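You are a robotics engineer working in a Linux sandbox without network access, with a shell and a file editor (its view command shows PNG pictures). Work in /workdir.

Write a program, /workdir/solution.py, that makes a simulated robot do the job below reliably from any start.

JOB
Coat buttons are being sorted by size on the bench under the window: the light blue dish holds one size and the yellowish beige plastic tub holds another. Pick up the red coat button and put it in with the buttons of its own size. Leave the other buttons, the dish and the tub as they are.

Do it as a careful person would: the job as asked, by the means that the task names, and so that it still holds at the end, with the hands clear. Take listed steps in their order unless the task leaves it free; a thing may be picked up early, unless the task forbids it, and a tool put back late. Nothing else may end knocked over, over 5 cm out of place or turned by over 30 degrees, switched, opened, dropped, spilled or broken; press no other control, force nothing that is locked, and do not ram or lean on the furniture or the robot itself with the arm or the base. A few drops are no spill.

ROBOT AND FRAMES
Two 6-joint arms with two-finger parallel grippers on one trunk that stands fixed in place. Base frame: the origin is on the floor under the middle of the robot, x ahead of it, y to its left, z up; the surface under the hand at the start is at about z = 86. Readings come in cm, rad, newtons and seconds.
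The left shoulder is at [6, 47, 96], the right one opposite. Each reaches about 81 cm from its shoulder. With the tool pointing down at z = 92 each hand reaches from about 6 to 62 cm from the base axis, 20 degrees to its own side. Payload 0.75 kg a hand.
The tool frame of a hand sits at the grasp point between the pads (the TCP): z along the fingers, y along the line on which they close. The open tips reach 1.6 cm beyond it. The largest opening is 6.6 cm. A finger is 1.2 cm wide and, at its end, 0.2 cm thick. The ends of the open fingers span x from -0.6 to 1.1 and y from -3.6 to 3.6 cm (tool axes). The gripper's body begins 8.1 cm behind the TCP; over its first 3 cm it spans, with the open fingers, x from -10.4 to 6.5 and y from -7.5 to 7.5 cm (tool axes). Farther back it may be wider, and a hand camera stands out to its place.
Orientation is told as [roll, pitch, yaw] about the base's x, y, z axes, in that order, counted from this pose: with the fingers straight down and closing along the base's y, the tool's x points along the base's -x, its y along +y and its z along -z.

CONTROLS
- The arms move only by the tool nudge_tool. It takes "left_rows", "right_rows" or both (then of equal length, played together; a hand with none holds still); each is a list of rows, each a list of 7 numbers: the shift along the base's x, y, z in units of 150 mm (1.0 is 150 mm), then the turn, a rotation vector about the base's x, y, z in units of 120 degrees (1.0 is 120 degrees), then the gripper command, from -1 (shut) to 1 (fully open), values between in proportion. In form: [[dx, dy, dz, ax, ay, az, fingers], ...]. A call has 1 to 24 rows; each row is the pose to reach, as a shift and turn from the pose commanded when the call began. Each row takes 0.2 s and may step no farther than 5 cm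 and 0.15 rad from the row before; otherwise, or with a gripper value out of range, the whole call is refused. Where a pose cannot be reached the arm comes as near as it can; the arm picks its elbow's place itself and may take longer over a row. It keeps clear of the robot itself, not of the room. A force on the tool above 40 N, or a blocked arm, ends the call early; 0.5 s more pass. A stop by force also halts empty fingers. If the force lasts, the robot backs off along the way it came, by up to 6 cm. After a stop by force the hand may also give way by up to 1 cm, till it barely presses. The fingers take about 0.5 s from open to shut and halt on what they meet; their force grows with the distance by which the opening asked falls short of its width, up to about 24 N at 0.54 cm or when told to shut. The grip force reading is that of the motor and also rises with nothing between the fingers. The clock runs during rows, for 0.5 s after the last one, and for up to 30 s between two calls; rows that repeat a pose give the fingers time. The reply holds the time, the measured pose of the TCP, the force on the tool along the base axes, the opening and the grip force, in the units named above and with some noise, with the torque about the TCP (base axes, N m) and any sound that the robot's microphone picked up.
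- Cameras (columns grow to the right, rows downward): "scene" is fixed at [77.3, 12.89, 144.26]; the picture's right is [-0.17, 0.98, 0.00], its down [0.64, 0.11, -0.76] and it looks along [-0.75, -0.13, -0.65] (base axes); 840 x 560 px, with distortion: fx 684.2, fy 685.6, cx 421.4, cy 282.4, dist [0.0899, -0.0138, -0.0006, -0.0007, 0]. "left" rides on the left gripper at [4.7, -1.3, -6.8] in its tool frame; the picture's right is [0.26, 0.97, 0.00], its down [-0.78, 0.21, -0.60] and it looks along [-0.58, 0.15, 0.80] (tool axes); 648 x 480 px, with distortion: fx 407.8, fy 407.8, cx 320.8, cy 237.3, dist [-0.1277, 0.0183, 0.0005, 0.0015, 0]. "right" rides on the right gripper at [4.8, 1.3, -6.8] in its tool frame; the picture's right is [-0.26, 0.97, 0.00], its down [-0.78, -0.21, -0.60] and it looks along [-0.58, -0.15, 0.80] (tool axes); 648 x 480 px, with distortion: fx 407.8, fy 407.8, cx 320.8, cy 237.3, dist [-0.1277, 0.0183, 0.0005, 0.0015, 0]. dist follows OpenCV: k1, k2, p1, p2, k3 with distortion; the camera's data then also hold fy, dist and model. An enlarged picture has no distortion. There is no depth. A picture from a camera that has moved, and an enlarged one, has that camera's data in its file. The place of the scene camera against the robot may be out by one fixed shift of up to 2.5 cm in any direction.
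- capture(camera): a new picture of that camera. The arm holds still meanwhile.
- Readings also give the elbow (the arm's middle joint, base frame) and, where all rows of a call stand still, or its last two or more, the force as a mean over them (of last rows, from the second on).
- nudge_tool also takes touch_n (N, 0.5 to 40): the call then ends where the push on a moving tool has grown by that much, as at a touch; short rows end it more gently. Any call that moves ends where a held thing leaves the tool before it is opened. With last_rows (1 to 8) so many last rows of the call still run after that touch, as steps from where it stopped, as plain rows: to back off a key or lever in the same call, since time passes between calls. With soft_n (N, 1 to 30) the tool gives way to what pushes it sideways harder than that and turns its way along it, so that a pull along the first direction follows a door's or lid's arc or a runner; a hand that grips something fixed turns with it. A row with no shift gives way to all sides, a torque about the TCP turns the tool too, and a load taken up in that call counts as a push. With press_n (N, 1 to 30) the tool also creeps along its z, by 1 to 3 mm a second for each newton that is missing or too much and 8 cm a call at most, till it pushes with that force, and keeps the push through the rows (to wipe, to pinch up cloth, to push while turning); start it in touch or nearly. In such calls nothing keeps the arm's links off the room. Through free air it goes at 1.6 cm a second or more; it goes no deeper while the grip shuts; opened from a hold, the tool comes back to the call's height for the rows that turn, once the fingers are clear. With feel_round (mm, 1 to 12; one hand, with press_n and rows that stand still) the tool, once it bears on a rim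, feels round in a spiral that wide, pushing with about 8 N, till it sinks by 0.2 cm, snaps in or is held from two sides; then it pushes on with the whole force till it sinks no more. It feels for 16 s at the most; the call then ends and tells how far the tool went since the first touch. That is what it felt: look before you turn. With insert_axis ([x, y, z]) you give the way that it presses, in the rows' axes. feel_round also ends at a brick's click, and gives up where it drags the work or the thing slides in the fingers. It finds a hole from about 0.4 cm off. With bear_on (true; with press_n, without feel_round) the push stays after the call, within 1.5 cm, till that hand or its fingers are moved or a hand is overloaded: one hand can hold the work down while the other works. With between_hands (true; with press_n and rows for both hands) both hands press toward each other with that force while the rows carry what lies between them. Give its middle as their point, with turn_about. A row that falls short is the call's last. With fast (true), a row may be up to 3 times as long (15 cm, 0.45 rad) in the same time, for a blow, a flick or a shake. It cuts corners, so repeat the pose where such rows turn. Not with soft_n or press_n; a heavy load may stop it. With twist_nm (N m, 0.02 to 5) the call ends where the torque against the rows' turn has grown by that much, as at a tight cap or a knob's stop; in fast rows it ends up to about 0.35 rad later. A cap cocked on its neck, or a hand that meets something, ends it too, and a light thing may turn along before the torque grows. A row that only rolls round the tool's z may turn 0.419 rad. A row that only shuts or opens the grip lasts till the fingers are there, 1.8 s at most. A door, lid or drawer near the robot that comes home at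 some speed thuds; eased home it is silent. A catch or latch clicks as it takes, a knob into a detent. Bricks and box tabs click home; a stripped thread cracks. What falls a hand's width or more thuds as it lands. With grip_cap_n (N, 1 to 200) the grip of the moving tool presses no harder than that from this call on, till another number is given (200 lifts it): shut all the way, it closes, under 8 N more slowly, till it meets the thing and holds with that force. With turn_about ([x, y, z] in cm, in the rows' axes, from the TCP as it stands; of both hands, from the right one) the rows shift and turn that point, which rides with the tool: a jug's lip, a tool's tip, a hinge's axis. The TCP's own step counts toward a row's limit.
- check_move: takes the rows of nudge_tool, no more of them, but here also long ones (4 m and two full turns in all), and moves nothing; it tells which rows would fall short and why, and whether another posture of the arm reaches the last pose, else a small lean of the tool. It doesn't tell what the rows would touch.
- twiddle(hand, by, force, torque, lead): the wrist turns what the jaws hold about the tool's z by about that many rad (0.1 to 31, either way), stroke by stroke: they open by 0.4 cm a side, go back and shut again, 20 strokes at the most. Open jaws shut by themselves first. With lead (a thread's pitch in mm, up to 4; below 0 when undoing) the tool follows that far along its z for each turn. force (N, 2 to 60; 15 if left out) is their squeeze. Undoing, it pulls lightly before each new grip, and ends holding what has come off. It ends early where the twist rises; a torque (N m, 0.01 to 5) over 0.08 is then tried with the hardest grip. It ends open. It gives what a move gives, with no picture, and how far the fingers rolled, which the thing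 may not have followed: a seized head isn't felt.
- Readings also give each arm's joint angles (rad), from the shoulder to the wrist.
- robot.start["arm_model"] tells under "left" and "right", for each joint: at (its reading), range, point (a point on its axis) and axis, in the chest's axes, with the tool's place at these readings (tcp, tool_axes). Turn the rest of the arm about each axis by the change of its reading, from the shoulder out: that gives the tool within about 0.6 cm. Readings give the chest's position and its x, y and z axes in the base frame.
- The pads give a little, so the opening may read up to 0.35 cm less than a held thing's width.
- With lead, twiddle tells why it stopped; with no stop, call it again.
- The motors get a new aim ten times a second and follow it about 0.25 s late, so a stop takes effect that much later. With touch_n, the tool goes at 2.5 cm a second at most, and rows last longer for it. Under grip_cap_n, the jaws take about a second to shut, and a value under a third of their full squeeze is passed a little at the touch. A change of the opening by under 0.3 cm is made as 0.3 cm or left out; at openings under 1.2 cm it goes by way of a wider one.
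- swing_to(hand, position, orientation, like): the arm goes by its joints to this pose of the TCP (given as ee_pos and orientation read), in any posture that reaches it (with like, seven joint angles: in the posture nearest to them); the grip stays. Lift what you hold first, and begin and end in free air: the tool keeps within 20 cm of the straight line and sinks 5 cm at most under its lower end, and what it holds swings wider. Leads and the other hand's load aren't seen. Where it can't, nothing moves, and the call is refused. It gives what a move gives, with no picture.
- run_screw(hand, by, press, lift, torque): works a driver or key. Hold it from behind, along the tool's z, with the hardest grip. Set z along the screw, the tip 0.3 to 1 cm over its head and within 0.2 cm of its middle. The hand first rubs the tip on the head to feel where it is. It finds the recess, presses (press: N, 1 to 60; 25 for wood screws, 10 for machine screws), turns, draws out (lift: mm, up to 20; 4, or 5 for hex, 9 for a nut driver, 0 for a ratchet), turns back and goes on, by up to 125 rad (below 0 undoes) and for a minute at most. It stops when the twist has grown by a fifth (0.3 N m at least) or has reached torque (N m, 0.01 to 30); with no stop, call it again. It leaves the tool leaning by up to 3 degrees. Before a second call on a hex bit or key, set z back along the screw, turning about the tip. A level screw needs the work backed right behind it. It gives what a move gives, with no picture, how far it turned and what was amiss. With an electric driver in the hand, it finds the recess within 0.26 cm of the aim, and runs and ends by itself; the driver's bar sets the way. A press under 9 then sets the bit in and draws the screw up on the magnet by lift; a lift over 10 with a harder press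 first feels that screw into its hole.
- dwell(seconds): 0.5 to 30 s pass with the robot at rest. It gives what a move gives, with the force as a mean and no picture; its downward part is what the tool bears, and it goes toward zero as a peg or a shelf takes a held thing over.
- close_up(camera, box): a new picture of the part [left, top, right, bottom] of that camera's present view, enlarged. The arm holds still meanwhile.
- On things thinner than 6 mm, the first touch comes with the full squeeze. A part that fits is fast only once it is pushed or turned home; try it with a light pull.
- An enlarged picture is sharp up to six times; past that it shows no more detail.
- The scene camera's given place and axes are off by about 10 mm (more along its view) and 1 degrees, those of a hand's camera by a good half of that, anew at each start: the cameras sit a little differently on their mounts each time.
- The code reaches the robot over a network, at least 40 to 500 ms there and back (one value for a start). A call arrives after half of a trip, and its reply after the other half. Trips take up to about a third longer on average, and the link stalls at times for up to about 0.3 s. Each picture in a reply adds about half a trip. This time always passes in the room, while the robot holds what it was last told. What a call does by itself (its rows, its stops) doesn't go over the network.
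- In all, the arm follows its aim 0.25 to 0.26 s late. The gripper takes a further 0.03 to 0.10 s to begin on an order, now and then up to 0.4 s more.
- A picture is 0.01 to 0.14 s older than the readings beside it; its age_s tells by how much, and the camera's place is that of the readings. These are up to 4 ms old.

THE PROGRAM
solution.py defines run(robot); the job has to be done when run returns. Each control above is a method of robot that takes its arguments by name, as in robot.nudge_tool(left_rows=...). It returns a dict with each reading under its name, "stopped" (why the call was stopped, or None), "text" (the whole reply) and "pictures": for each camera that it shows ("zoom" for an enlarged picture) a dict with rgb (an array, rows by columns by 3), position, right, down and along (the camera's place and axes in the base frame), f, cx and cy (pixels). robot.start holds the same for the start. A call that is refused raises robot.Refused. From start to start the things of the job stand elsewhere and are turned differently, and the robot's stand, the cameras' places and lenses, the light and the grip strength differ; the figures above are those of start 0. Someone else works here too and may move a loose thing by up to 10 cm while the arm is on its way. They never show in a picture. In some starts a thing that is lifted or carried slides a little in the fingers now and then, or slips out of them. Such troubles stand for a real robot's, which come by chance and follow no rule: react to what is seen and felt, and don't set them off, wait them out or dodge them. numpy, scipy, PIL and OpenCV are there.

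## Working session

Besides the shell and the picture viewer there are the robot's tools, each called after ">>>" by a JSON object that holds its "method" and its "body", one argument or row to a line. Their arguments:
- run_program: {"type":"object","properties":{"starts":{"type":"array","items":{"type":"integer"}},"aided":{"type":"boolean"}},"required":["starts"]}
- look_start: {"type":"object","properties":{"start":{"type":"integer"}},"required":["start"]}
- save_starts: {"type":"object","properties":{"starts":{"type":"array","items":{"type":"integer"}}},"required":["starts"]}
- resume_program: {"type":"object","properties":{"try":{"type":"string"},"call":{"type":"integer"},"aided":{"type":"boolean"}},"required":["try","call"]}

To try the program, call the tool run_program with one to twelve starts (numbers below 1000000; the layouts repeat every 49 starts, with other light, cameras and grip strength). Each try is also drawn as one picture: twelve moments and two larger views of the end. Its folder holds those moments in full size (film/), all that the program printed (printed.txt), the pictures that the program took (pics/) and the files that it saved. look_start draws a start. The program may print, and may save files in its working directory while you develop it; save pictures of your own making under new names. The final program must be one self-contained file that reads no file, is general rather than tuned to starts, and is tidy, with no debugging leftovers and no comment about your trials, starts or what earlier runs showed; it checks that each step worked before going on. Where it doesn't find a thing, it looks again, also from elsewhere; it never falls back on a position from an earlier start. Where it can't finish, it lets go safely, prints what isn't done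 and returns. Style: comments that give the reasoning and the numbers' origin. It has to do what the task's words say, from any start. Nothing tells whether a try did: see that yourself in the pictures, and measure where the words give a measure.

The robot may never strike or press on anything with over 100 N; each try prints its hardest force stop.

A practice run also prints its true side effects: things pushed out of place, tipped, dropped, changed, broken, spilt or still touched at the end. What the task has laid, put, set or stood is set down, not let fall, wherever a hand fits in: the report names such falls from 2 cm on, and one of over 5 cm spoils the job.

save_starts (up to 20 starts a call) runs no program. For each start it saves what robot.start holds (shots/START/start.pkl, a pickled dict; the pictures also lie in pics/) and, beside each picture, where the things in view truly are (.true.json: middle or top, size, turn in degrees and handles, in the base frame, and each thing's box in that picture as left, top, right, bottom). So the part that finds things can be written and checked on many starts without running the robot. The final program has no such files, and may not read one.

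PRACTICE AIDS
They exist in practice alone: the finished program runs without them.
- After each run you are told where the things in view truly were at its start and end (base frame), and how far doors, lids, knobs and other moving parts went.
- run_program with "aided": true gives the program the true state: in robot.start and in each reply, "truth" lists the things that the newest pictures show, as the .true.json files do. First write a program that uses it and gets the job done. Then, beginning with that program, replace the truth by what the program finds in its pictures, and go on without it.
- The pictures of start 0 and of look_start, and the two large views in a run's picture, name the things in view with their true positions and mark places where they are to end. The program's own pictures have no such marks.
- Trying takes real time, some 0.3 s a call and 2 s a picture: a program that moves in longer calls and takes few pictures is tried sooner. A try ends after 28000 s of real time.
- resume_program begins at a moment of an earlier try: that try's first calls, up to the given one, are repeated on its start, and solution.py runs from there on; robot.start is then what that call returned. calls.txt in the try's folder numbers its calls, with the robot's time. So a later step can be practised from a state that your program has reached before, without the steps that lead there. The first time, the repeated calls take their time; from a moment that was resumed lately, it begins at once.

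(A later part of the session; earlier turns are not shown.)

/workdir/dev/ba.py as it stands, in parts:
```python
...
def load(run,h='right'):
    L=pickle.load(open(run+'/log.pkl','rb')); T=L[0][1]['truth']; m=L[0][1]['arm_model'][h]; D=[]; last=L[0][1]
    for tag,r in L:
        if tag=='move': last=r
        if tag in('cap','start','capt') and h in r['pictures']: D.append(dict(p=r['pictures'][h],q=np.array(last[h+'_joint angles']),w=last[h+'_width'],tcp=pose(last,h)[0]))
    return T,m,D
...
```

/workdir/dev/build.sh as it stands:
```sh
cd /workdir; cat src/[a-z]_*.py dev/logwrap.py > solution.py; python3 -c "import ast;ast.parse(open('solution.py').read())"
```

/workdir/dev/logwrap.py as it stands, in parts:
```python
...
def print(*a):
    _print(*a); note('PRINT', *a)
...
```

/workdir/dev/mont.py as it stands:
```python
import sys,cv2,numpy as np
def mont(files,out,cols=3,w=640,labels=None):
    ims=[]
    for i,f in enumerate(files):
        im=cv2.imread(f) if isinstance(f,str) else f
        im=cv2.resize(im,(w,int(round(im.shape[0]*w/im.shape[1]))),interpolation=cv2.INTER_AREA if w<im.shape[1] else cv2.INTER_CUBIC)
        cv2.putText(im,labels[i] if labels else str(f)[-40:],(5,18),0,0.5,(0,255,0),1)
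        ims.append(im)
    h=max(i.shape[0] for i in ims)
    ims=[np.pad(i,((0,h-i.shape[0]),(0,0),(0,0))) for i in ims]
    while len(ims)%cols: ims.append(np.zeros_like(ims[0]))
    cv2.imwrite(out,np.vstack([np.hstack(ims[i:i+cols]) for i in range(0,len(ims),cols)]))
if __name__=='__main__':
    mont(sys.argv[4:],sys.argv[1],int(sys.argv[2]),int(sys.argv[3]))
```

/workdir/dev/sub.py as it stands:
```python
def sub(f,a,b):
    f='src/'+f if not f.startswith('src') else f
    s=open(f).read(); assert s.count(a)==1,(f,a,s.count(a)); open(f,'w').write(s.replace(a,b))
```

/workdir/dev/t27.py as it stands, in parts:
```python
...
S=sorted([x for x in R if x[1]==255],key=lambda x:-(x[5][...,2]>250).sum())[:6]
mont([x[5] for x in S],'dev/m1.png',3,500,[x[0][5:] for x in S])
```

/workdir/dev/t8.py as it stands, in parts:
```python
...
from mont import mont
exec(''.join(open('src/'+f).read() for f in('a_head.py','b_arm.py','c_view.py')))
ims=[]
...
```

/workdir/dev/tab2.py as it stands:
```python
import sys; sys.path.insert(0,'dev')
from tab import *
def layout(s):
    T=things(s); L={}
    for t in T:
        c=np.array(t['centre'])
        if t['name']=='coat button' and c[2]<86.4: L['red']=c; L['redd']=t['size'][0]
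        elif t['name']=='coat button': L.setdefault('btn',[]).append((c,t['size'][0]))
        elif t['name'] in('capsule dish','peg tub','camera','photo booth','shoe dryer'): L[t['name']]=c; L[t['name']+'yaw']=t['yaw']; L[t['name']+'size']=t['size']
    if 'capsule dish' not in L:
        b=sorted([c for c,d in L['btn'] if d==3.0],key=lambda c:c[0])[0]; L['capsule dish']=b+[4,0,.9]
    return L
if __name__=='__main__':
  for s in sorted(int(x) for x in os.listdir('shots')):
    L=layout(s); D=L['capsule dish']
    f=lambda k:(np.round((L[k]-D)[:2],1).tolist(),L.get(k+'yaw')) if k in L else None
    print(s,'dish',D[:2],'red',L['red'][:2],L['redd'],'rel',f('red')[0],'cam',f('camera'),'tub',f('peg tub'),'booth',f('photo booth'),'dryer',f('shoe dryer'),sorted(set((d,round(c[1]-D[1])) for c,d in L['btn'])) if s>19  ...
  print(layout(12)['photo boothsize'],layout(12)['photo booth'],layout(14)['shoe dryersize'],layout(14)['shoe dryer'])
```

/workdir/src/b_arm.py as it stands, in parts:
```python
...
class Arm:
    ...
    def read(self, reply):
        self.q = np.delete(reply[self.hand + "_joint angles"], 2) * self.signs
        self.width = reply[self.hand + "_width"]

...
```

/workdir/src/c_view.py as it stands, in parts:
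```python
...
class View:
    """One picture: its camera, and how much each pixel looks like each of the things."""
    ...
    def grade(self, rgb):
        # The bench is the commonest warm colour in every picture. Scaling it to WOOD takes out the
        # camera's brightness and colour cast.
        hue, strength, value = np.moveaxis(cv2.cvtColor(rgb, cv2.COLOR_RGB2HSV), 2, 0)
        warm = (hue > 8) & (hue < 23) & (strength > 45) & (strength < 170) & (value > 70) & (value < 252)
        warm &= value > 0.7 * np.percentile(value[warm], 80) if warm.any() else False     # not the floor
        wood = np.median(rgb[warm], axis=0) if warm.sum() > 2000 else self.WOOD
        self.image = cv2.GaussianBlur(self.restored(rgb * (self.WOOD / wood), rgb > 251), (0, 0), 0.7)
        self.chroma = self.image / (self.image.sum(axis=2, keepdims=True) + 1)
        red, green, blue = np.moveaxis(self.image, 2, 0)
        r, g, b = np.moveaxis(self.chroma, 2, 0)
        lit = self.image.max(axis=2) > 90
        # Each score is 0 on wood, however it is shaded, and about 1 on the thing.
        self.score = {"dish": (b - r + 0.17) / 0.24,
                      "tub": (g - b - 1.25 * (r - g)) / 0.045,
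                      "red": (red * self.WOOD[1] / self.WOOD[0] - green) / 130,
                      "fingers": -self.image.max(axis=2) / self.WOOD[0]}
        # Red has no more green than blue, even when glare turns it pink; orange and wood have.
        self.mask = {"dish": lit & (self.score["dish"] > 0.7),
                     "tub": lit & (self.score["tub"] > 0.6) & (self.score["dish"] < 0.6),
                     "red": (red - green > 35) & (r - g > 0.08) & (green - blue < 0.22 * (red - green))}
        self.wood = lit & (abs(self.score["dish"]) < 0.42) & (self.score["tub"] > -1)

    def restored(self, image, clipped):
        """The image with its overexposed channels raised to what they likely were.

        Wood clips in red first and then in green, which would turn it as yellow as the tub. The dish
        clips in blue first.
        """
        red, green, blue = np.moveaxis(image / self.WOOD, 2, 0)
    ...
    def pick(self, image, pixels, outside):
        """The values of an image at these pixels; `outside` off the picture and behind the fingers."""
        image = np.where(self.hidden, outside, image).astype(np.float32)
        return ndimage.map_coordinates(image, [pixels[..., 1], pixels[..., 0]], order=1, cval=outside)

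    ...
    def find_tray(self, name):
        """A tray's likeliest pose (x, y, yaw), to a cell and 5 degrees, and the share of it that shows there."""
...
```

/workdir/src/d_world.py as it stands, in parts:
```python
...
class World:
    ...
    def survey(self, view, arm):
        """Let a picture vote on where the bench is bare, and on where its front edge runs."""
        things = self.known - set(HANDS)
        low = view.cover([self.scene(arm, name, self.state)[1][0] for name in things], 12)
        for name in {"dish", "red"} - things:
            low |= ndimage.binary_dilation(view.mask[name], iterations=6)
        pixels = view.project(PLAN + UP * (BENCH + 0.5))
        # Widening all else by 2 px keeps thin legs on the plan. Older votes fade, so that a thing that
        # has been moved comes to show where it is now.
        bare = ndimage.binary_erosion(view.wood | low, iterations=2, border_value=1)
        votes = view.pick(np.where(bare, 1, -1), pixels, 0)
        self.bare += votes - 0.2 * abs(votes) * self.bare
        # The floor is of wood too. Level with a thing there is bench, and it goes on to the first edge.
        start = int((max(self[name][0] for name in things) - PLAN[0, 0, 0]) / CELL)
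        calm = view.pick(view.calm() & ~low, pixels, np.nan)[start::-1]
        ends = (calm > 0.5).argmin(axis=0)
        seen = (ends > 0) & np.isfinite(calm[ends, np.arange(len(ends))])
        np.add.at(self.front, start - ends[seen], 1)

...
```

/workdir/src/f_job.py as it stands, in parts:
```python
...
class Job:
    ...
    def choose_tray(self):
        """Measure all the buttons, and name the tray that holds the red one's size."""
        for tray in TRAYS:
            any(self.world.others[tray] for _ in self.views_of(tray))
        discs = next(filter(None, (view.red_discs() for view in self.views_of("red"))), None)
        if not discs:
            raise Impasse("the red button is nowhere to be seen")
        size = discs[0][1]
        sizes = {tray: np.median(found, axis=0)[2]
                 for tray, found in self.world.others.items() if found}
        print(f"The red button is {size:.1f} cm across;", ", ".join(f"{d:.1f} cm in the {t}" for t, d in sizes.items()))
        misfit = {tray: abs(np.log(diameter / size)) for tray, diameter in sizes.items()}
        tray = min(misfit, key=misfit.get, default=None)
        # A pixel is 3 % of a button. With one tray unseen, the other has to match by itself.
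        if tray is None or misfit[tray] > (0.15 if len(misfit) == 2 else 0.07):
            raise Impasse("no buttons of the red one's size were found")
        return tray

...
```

View /workdir/dev/m1.png

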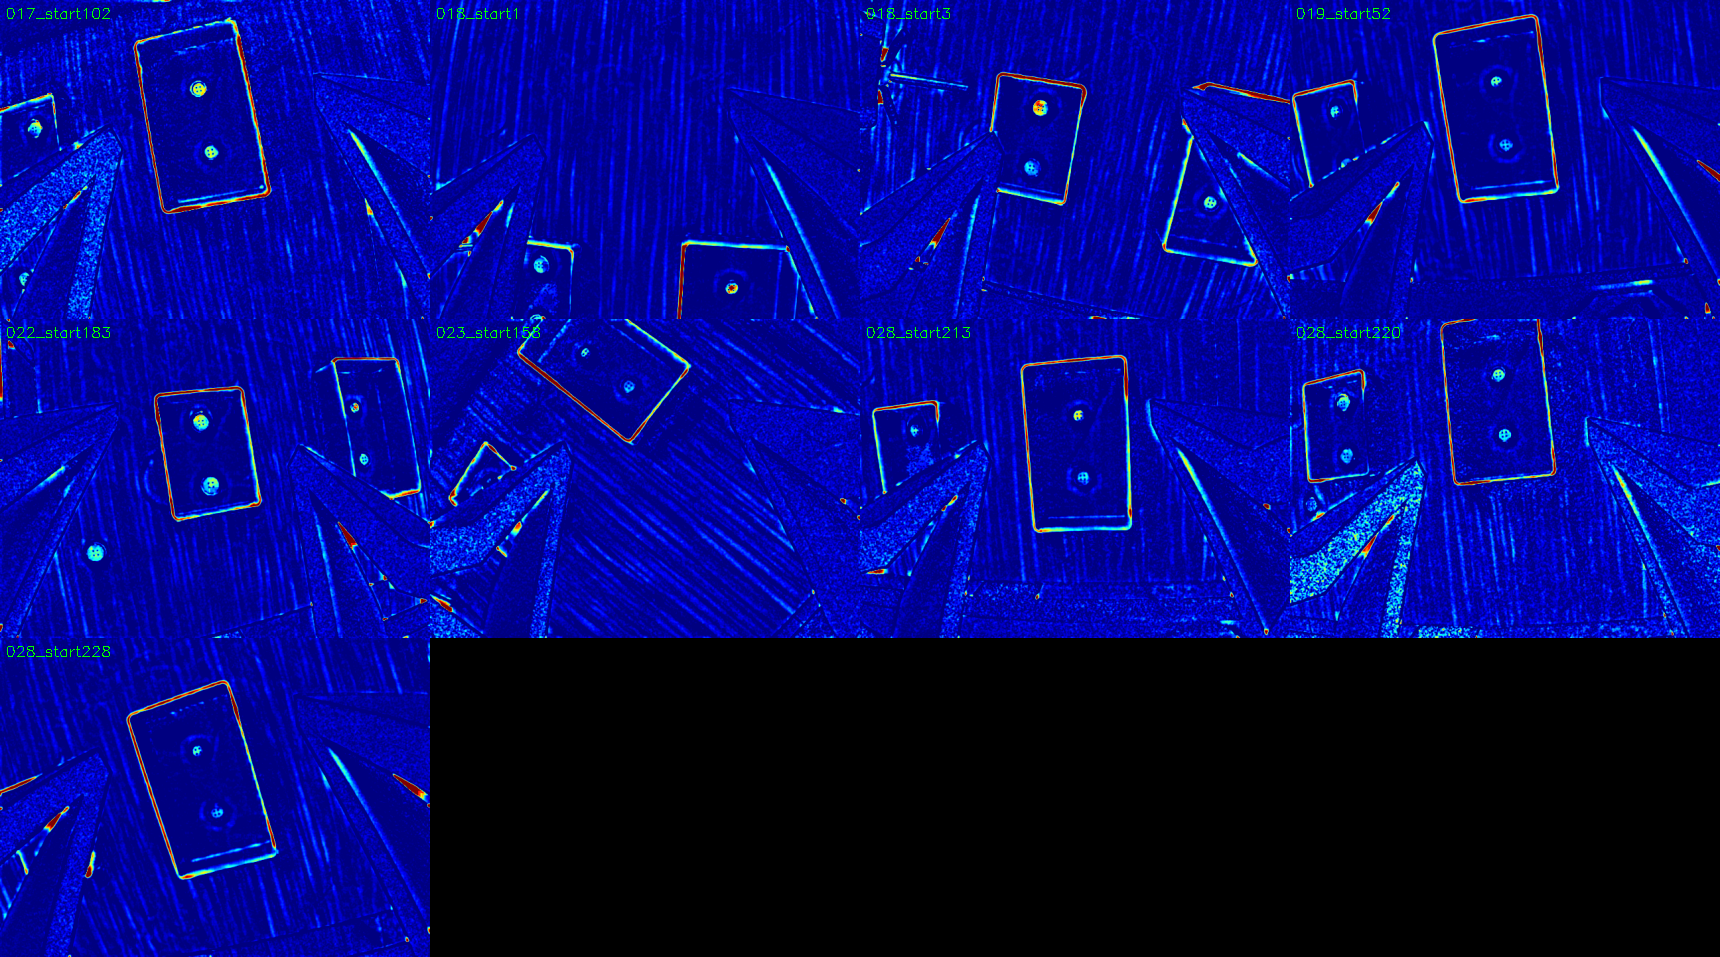

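```bash
cd /workdir; cp -r src /tmp/src_w5; python3 - <<'E'
exec(open('dev/sub.py').read())
sub('c_view.py','''        self.image = cv2.GaussianBlur(self.restored(rgb * (self.WOOD / wood), rgb > 251), (0, 0), 0.7)
''','''        clipped = rgb > 251
        self.image = cv2.GaussianBlur(self.restored(rgb * (self.WOOD / wood), clipped), (0, 0), 0.7)
''')
sub('c_view.py','''        self.wood = lit & (abs(self.score["dish"]) < 0.42) & (self.score["tub"] > -1)
''','''        self.wood = lit & (abs(self.score["dish"]) < 0.42) & (self.score["tub"] > -1)
        # Overexposed, the tub looks like the bench but for its shaded walls and, in blue, its rim: a line
        # 5 px wide and a fifth brighter. What that line fences in along with such walls is tub too.
        rim = lit * cv2.morphologyEx(blue, cv2.MORPH_TOPHAT, np.ones((9, 9))) / (0.2 * blue + 4)
        patches, count = ndimage.label((self.mask["tub"] | clipped[..., 0]) & (rim < 0.4))
        self.mask["tub"] |= np.r_[0, ndimage.mean(self.mask["tub"], patches, np.arange(count) + 1)][patches] > 0.1
        self.score["tub"] = np.maximum(self.score["tub"], rim)
''')
E
cat > dev/t32.py <<'E'
exec(open('dev/off.py').read())
from multiprocessing import Pool
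R=pickle.load(open('/tmp/views.pkl','rb'))
def one(a):
    cv2.setNumThreads(0); k,level=a; x=R[k]; p=dict(x['p']); p['rgb']=np.clip(p['rgb']*(level/x['g'] if level else 1.),0,255).astype(np.uint8)
    v=View(p); v.pose=x['pose']; v.hidden=x['hidden']; g,s=v.find_tray('tub')
    return s,np.linalg.norm(g[:2]-x['tub']),abs(g[2])
levels=eval(sys.argv[1])
with Pool(2) as P: A=np.array(P.map(one,[(k,l) for l in levels for k in range(len(R))])).reshape(len(levels),len(R),3)
F=np.array(['tub' in x['fitted'] for x in R])
for l,a in zip(levels,A):
    good=(a[:,1]<2.5)&(a[:,2]<.15)
    print(l,'fitted before',F.sum(),'good&>.35',(good&(a[:,0]>.35)).sum(),'of those fitted before',(good&(a[:,0]>.35)&F).sum(),'bad&>.35',(~good&(a[:,0]>.35)).sum(),'glimpse near',((a[:,0]>.1)&(a[:,1]<10)).sum(),'glimpse far',((a[:,0]>.1)&(a[:,1]>10)).sum())
    print('   far',[(k,R[k]['run'],R[k]['i'],round(a[k,0],2)) for k in np.flatnonzero((a[:,0]>.1)&(a[:,1]>10))][:10])
    print('   lost',[(k,R[k]['run'],R[k]['i'],round(a[k,0],2)) for k in np.flatnonzero(F&~(good&(a[:,0]>.35)))][:10])
E
time python3 dev/t32.py '[0,235,255,275]'
```

```text
0 fitted before 58 good&>.35 66 of those fitted before 49 bad&>.35 1 glimpse near 109 glimpse far 1
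   far [(np.int64(125), '023_start158', 11, np.float64(0.2))]
   lost [(np.int64(23), '018_start1', 16, np.float64(0.29)), (np.int64(36), '018_start21', 9, np.float64(0.04)), (np.int64(49), '018_start3', 11, np.float64(0.15)), (np.int64(64), '019_start49', 22, np.float64(0.08)), (np.int64(72), '019_start52', 10, np.float64(0.22)), (np.int64(83), '019_start70', 9, np.float64(0.04)), (np.int64(119), '023_start156', 24, np.float64(0.09)), (np.int64(171), '028_start219', 9, np.float64(0.28)), (np.int64(179), '028_start221', 9, np.float64(0.08))]
235 fitted before 58 good&>.35 58 of those fitted before 45 bad&>.35 3 glimpse near 97 glimpse far 7
   far [(np.int64(6), '017_start68', 11, np.float64(0.12)), (np.int64(100), '023_start153', 7, np.float64(0.34)), (np.int64(183), '028_start222', 9, np.float64(0.54)), (np.int64(184), '028_start222', 12, np.float64(0.22)), (np.int64(185), '028_start222', 14, np.float64(0.29)), (np.int64(186), '028_start222', 17, np.float64(0.43)), (np.int64(187), '028_start222', 19, np.float64(0.39))]
   lost [(np.int64(2), '017_start102', 12, np.float64(0.34)), (np.int64(7), '017_start68', 14, np.float64(0.35)), (np.int64(23), '018_start1', 16, np.float64(0.24)), (np.int64(36), '018_start21', 9, np.float64(0.03)), (np.int64(49), '018_start3', 11, np.float64(0.0)), (np.int64(64), '019_start49', 22, np.float64(0.0)), (np.int64(72), '019_start52', 10, np.float64(0.0)), (np.int64(83), '019_start70', 9, np.float64(0.02)), (np.int64(119), '023_start156', 24, np.float64(0.08)), (np.int64(127), '023_start158', 17, np.float64(0.32))]
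255 fitted before 58 good&>.35 47 of those fitted before 38 bad&>.35 2 glimpse near 75 glimpse far 3
   far [(np.int64(6), '017_start68', 11, np.float64(0.12)), (np.int64(7), '017_start68', 14, np.float64(0.16)), (np.int64(168), '028_start218', 11, np.float64(0.38))]
   lost [(np.int64(7), '017_start68', 14, np.float64(0.16)), (np.int64(23), '018_start1', 16, np.float64(0.25)), (np.int64(36), '018_start21', 9, np.float64(0.04)), (np.int64(49), '018_start3', 11, np.float64(0.0)), (np.int64(59), '019_start49', 7, np.float64(0.0)), (np.int64(61), '019_start49', 11, np.float64(0.0)), (np.int64(64), '019_start49', 22, np.float64(0.0)), (np.int64(71), '019_start52', 8, np.float64(0.0)), (np.int64(72), '019_start52', 10, np.float64(0.0)), (np.int64(83), '019_start70', 9, np.float64(0.02))]
275 fitted before 58 good&>.35 36 of those fitted before 31 bad&>.35 2 glimpse near 56 glimpse far 5
   far [(np.int64(6), '017_start68', 11, np.float64(0.12)), (np.int64(84), '019_start70', 12, np.float64(0.48)), (np.int64(128), '023_start158', 19, np.float64(0.11)), (np.int64(134), '023_start159', 14, np.float64(0.18)), (np.int64(183), '028_start222', 9, np.float64(0.32))]
   lost [(np.int64(23), '018_start1', 16, np.float64(0.26)), (np.int64(36), '018_start21', 9, np.float64(0.0)), (np.int64(45), '018_start29', 22, np.float64(0.34)), (np.int64(48), '018_start3', 9, np.float64(0.0)), (np.int64(49), '018_start3', 11, np.float64(0.0)), (np.int64(59), '019_start49', 7, np.float64(0.0)), (np.int64(61), '019_start49', 11, np.float64(0.0)), (np.int64(64), '019_start49', 22, np.float64(0.0)), (np.int64(71), '019_start52', 8, np.float64(0.0)), (np.int64(72), '019_start52', 10, np.float64(0.0))]
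real	1m34.934s
user	2m55.525s
sys	0m9.599s
```

```bash
cd /workdir; time python3 dev/t26.py '[0,240,260]' runs/028_start2* runs/023_start15[2-7] runs/019_start{49,50,52,70}
```

```text
028_start213 n11 | 231:f11 d8 t2 r6 e1.4/0.8 o2/2 T1154 d0.00 | 240:f11 d8 t2 r6 e1.4/0.8 o2/2 T1249 d0.01 | 260:f11 d8 t2 r6 e1.4/0.7 o2/2 T1321 d0.05
028_start216 n10 | 154:f7 d6 t1 r6 e0.7/0.2 o2/2 T971 d0.00 | 240:f7 d6 t1 r6 e0.7/0.2 o2/1 T1102 d0.01 | 260:f7 d6 t1 r6 e0.7/0.2 o2/1 T1124 d0.00
028_start218 n17 | 187:f13 d15 t5 r14 e0.3/0.8 o2/2 T1118 d0.00 | 240:f15 d15 t5 r14 e0.2/0.4 o2/2 T1140 d0.03 | 260:f15 d15 t5 r14 e0.1/0.2 o2/2 T1166 d0.04
028_start219 n10 | 168:f10 d5 t4 r8 e0.5/- o2/2 T1793 d0.00 | 240:f10 d5 t2 r8 e0.4/- o2/2 T1275 d0.08 | 260:f10 d5 t2 r8 e0.4/- o2/2 T1331 d0.12
028_start220 n11 | 179:f11 d9 t1 r10 e1.8/1.3 o2/1 T2296 d0.00 | 240:f11 d9 t1 r10 e1.8/1.3 o2/1 T1874 d0.02 | 260:f11 d9 t1 r10 e1.9/1.4 o2/1 T1689 d0.02
028_start221 n10 | 181:f9 d6 t4 r6 e0.2/0.2 o2/2 T800 d0.00 | 240:f9 d6 t4 r6 e0.2/0.1 o2/2 T750 d0.02 | 260:f9 d6 t4 r6 e0.2/0.2 o2/2 T714 d0.04
028_start222 n26 | 250:f24 d24 t0 r23 e0.1/- o2/0 T3533 d0.00 | 240:f21 d6 t5 r23 e0.5/0.4 o2/2 T4431 d0.20 | 260:f24 d24 t0 r23 e0.1/- o2/0 T3601 d0.06
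028_start224 n10 | 176:f10 d7 t3 r7 e0.4/0.5 o2/2 T1784 d0.00 | 240:f10 d7 t2 r7 e0.4/0.6 o2/2 T1798 d0.01 | 260:f10 d7 t1 r7 e0.6/0.6 o2/2 T1880 d0.07
028_start226 n10 | 150:f9 d7 t2 r7 e2.1/1.5 o2/2 T1367 d0.00 | 240:f10 d7 t1 r7 e2.2/1.7 o2/2 T1489 d0.01 | 260:f10 d7 t1 r7 e2.1/1.6 o2/2 T1668 d0.01
028_start228 n10 | 211:f8 d5 t1 r7 e0.5/0.5 o2/2 T1175 d0.00 | 240:f9 d5 t1 r7 e0.6/0.6 o2/2 T1166 d0.01 | 260:f9 d5 t1 r8 e0.5/0.4 o2/2 T983 d0.00
028_start274 n21 | 194:f20 d12 t3 r15 e0.5/- o2/1 T3282 d0.00 | 240:f21 d13 t3 r15 e0.5/- o2/1 T3151 d0.02 | 260:f21 d13 t2 r15 e0.5/- o2/1 T3326 d0.03
023_start152 n13 | 231:f10 d10 t2 r6 e0.4/0.2 o2/2 T2538 d0.00 | 240:f10 d10 t2 r6 e0.4/0.3 o2/2 T2643 d0.04 | 260:f10 d10 t1 r6 e0.4/0.3 o2/2 T2758 d0.09
023_start153 n12 | 253:f9 d11 t2 r7 e0.6/0.7 o2/2 T899 d0.00 | 240:f9 d9 t2 r7 e0.2/0.2 o2/2 T826 d0.04 | 260:f10 d11 t2 r7 e0.6/0.3 o2/2 T884 d0.02
023_start154 n10 | 205:f9 d8 t2 r7 e0.3/0.5 o2/2 T1102 d0.00 | 240:f10 d8 t2 r7 e0.2/0.4 o2/2 T1234 d0.00 | 260:f10 d8 t2 r7 e0.3/0.5 o2/2 T1219 d0.03
023_start155 n10 | 190:f10 d8 t1 r7 e0.2/0.3 o2/2 T1170 d0.00 | 240:f10 d8 t2 r7 e0.3/0.3 o2/2 T1197 d0.00 | 260:f10 d8 t2 r7 e0.2/0.4 o2/2 T1317 d0.01
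023_start156 n12 | 186:f12 d8 t4 r10 e0.3/0.1 o2/2 T1167 d0.00 | 240:f12 d8 t3 r10 e0.5/0.3 o2/2 T1367 d0.03 | 260:f12 d8 t0 r10 e0.7/- o2/0 T2380 d0.05
023_start157 n11 | 191:f11 d7 t3 r8 e2.6/- o2/2 T1903 d0.00 | 240:f11 d7 t3 r8 e2.5/- o2/2 T1334 d0.02 | 260:f11 d7 t3 r8 e2.6/- o2/2 T1329 d0.04
019_start49 n14 | 161:f7 d11 t4 r11 e0.9/0.6 o2/2 T1193 d0.00 | 240:f8 d11 t5 r11 e1.1/0.6 o2/2 T2705 d0.10 | 260:f8 d10 t0 r11 e0.9/- o2/0 T4348 d0.11
019_start50 n18 | 235:f10 d10 t3 r14 e1.3/0.9 o2/2 T536 d0.00 | 240:f10 d10 t3 r14 e1.2/0.8 o2/2 T565 d0.02 | 260:f12 d11 t2 r14 e1.3/0.9 o2/2 T741 d0.07
019_start52 n12 | 170:f12 d8 t4 r7 e1.6/1.7 o2/2 T3376 d0.00 | 240:f12 d8 t4 r7 e1.6/1.8 o2/2 T3395 d0.01 | 260:f12 d8 t0 r7 e1.6/- o2/0 T3545 d0.01
019_start70 n18 | 190:f16 d9 t5 r15 e3.7/0.3 o2/2 T983 d0.00 | 240:f17 d9 t5 r15 e3.4/0.2 o2/2 T1167 d0.09 | 260:f17 d9 t5 r15 e3.5/0.4 o2/2 T1348 d0.12
real	3m28.877s
user	6m21.639s
sys	0m4.813s
```

```bash
cd /workdir; python3 - <<'E'
exec(open('dev/sub.py').read())
sub('c_view.py','''        clipped = rgb > 251
''','''        clipped = rgb > 251
        self.white = clipped.all(axis=2)        # a white thing, or glare
''')
sub('d_world.py','''        bare = ndimage.binary_erosion(view.wood | low, iterations=2, border_value=1)
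        votes = view.pick(np.where(bare, 1, -1), pixels, 0)
''','''        bare = ndimage.binary_erosion(view.wood | view.white | low, iterations=2, border_value=1)
        votes = view.pick(np.where(bare, 1, -1) * ~view.white, pixels, 0)
''')
E
sed -i "s/^S=sorted.*/S=[x for x in R if x[0][5:] in ('023_start158','023_start162','028_start274','028_start312','018_start21','018_start3')]/; s/mont(\[x\[5\] for x in S\],'dev\/m1.png',3,500,\[x\[0\]\[5:\] for x in S\])/mont([x[5] for x in S],'dev\/m1.png',3,500,[x[0][5:]+' %d'%x[1] for x in S])/" dev/t27.py; time python3 dev/t27.py
```

```text
0 38 missing [0 0 1] red [2.806 2.925 3.004] dish [2.789 2.943 3.007] tub [2.011 2.136 2.18 ] misfit [-0.066 -0.028  0.002  0.025  0.051]
255 38 missing [0 0 5] red [2.79  2.916 2.995] dish [2.751 2.932 3.027] tub [2.005 2.115 2.197] misfit [-0.053 -0.022  0.002  0.03   0.052]
real	1m44.683s
user	3m17.420s
sys	0m2.635s
```

View /workdir/dev/m1.png

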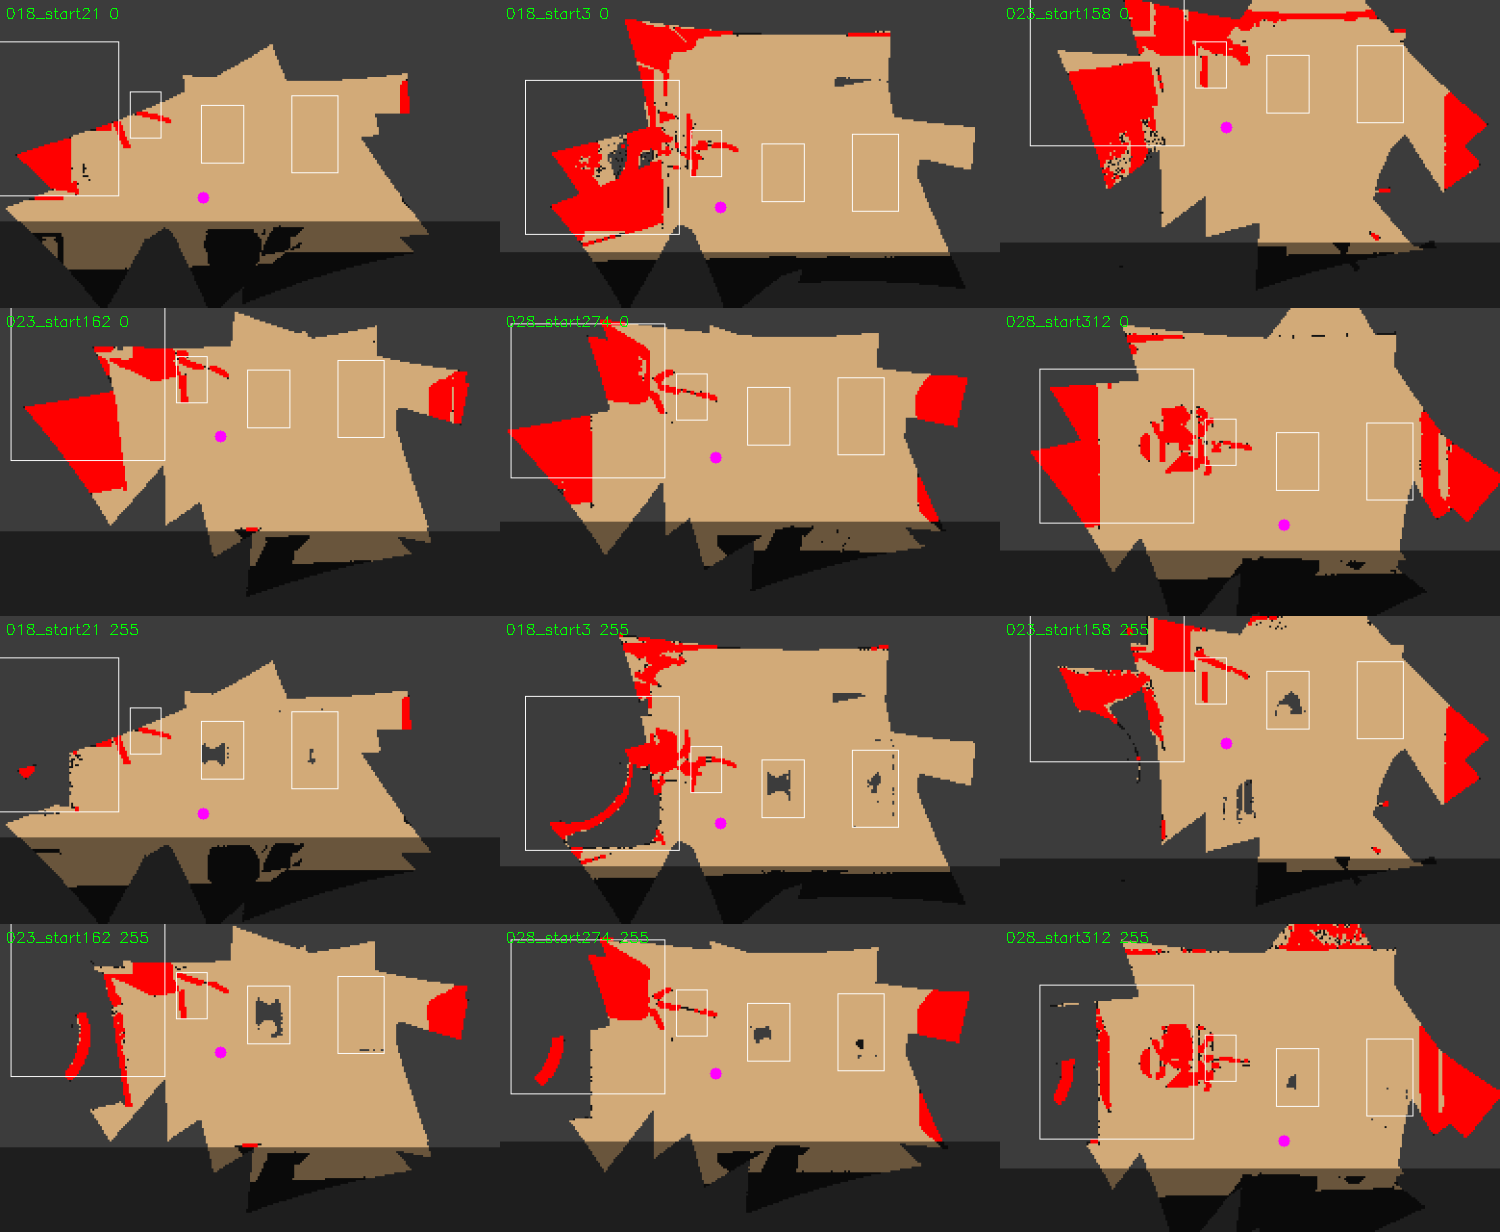

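```bash
cd /workdir; python3 - <<'E'
exec(open('dev/sub.py').read())
sub('c_view.py','''        self.white = clipped.all(axis=2)        # a white thing, or glare
''','')
sub('c_view.py','''        self.wood = lit & (abs(self.score["dish"]) < 0.42) & (self.score["tub"] > -1)
''','''        # Glare whitens the grain in streaks; a white thing is broader than their 2 cm.
        glare = cv2.morphologyEx(np.uint8(clipped.all(axis=2)), cv2.MORPH_TOPHAT, np.ones((25, 25))) > 0
        self.wood = lit & (abs(self.score["dish"]) < 0.42) & (self.score["tub"] > -1) | glare
''')
sub('d_world.py','''        bare = ndimage.binary_erosion(view.wood | view.white | low, iterations=2, border_value=1)
        votes = view.pick(np.where(bare, 1, -1) * ~view.white, pixels, 0)
''','''        bare = ndimage.binary_erosion(view.wood | low, iterations=2, border_value=1)
        votes = view.pick(np.where(bare, 1, -1), pixels, 0)
''')
E
time python3 dev/t27.py
```

```text
0 38 missing [0 0 1] red [2.806 2.925 3.004] dish [2.789 2.943 3.007] tub [2.011 2.136 2.18 ] misfit [-0.066 -0.028  0.002  0.025  0.051]
255 38 missing [0 0 5] red [2.79  2.916 2.995] dish [2.751 2.932 3.027] tub [2.005 2.115 2.197] misfit [-0.053 -0.022  0.002  0.03   0.052]
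real	1m48.355s
user	3m24.757s
sys	0m2.551s
```

View /workdir/dev/m1.png

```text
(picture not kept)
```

```bash
cd /workdir; python3 - <<'E'
exec(open('dev/sub.py').read())
sub('f_job.py','''        # A pixel is 3 % of a button. With one tray unseen, the other has to match by itself.
        if tray is None or misfit[tray] > (0.15 if len(misfit) == 2 else 0.07):''','''        # A pixel is 3 % of a button. With one tray unseen, the other has to match by itself, to 3 pixels.
        if tray is None or misfit[tray] > (0.15 if len(misfit) == 2 else 0.09):''')
E
diff /tmp/src_w5/c_view.py src/c_view.py; diff /tmp/src_w5/d_world.py src/d_world.py; diff /tmp/src_w5/f_job.py src/f_job.py; bash dev/build.sh; wc -l solution.py
```

```text
25c25,26
<         self.image = cv2.GaussianBlur(self.restored(rgb * (self.WOOD / wood), rgb > 251), (0, 0), 0.7)
---
>         clipped = rgb > 251
>         self.image = cv2.GaussianBlur(self.restored(rgb * (self.WOOD / wood), clipped), (0, 0), 0.7)
39c40,48
<         self.wood = lit & (abs(self.score["dish"]) < 0.42) & (self.score["tub"] > -1)
---
>         # Glare whitens the grain in streaks; a white thing is broader than their 2 cm.
>         glare = cv2.morphologyEx(np.uint8(clipped.all(axis=2)), cv2.MORPH_TOPHAT, np.ones((25, 25))) > 0
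>         self.wood = lit & (abs(self.score["dish"]) < 0.42) & (self.score["tub"] > -1) | glare
>         # Overexposed, the tub looks like the bench but for its shaded walls and, in blue, its rim: a line
>         # 5 px wide and a fifth brighter. What that line fences in along with such walls is tub too.
>         rim = lit * cv2.morphologyEx(blue, cv2.MORPH_TOPHAT, np.ones((9, 9))) / (0.2 * blue + 4)
>         patches, count = ndimage.label((self.mask["tub"] | clipped[..., 0]) & (rim < 0.4))
>         self.mask["tub"] |= np.r_[0, ndimage.mean(self.mask["tub"], patches, np.arange(count) + 1)][patches] > 0.1
>         self.score["tub"] = np.maximum(self.score["tub"], rim)
139,140c139,140
<         # A pixel is 3 % of a button. With one tray unseen, the other has to match by itself.
<         if tray is None or misfit[tray] > (0.15 if len(misfit) == 2 else 0.07):
---
>         # A pixel is 3 % of a button. With one tray unseen, the other has to match by itself, to 3 pixels.
>         if tray is None or misfit[tray] > (0.15 if len(misfit) == 2 else 0.09):
1208 solution.py
```

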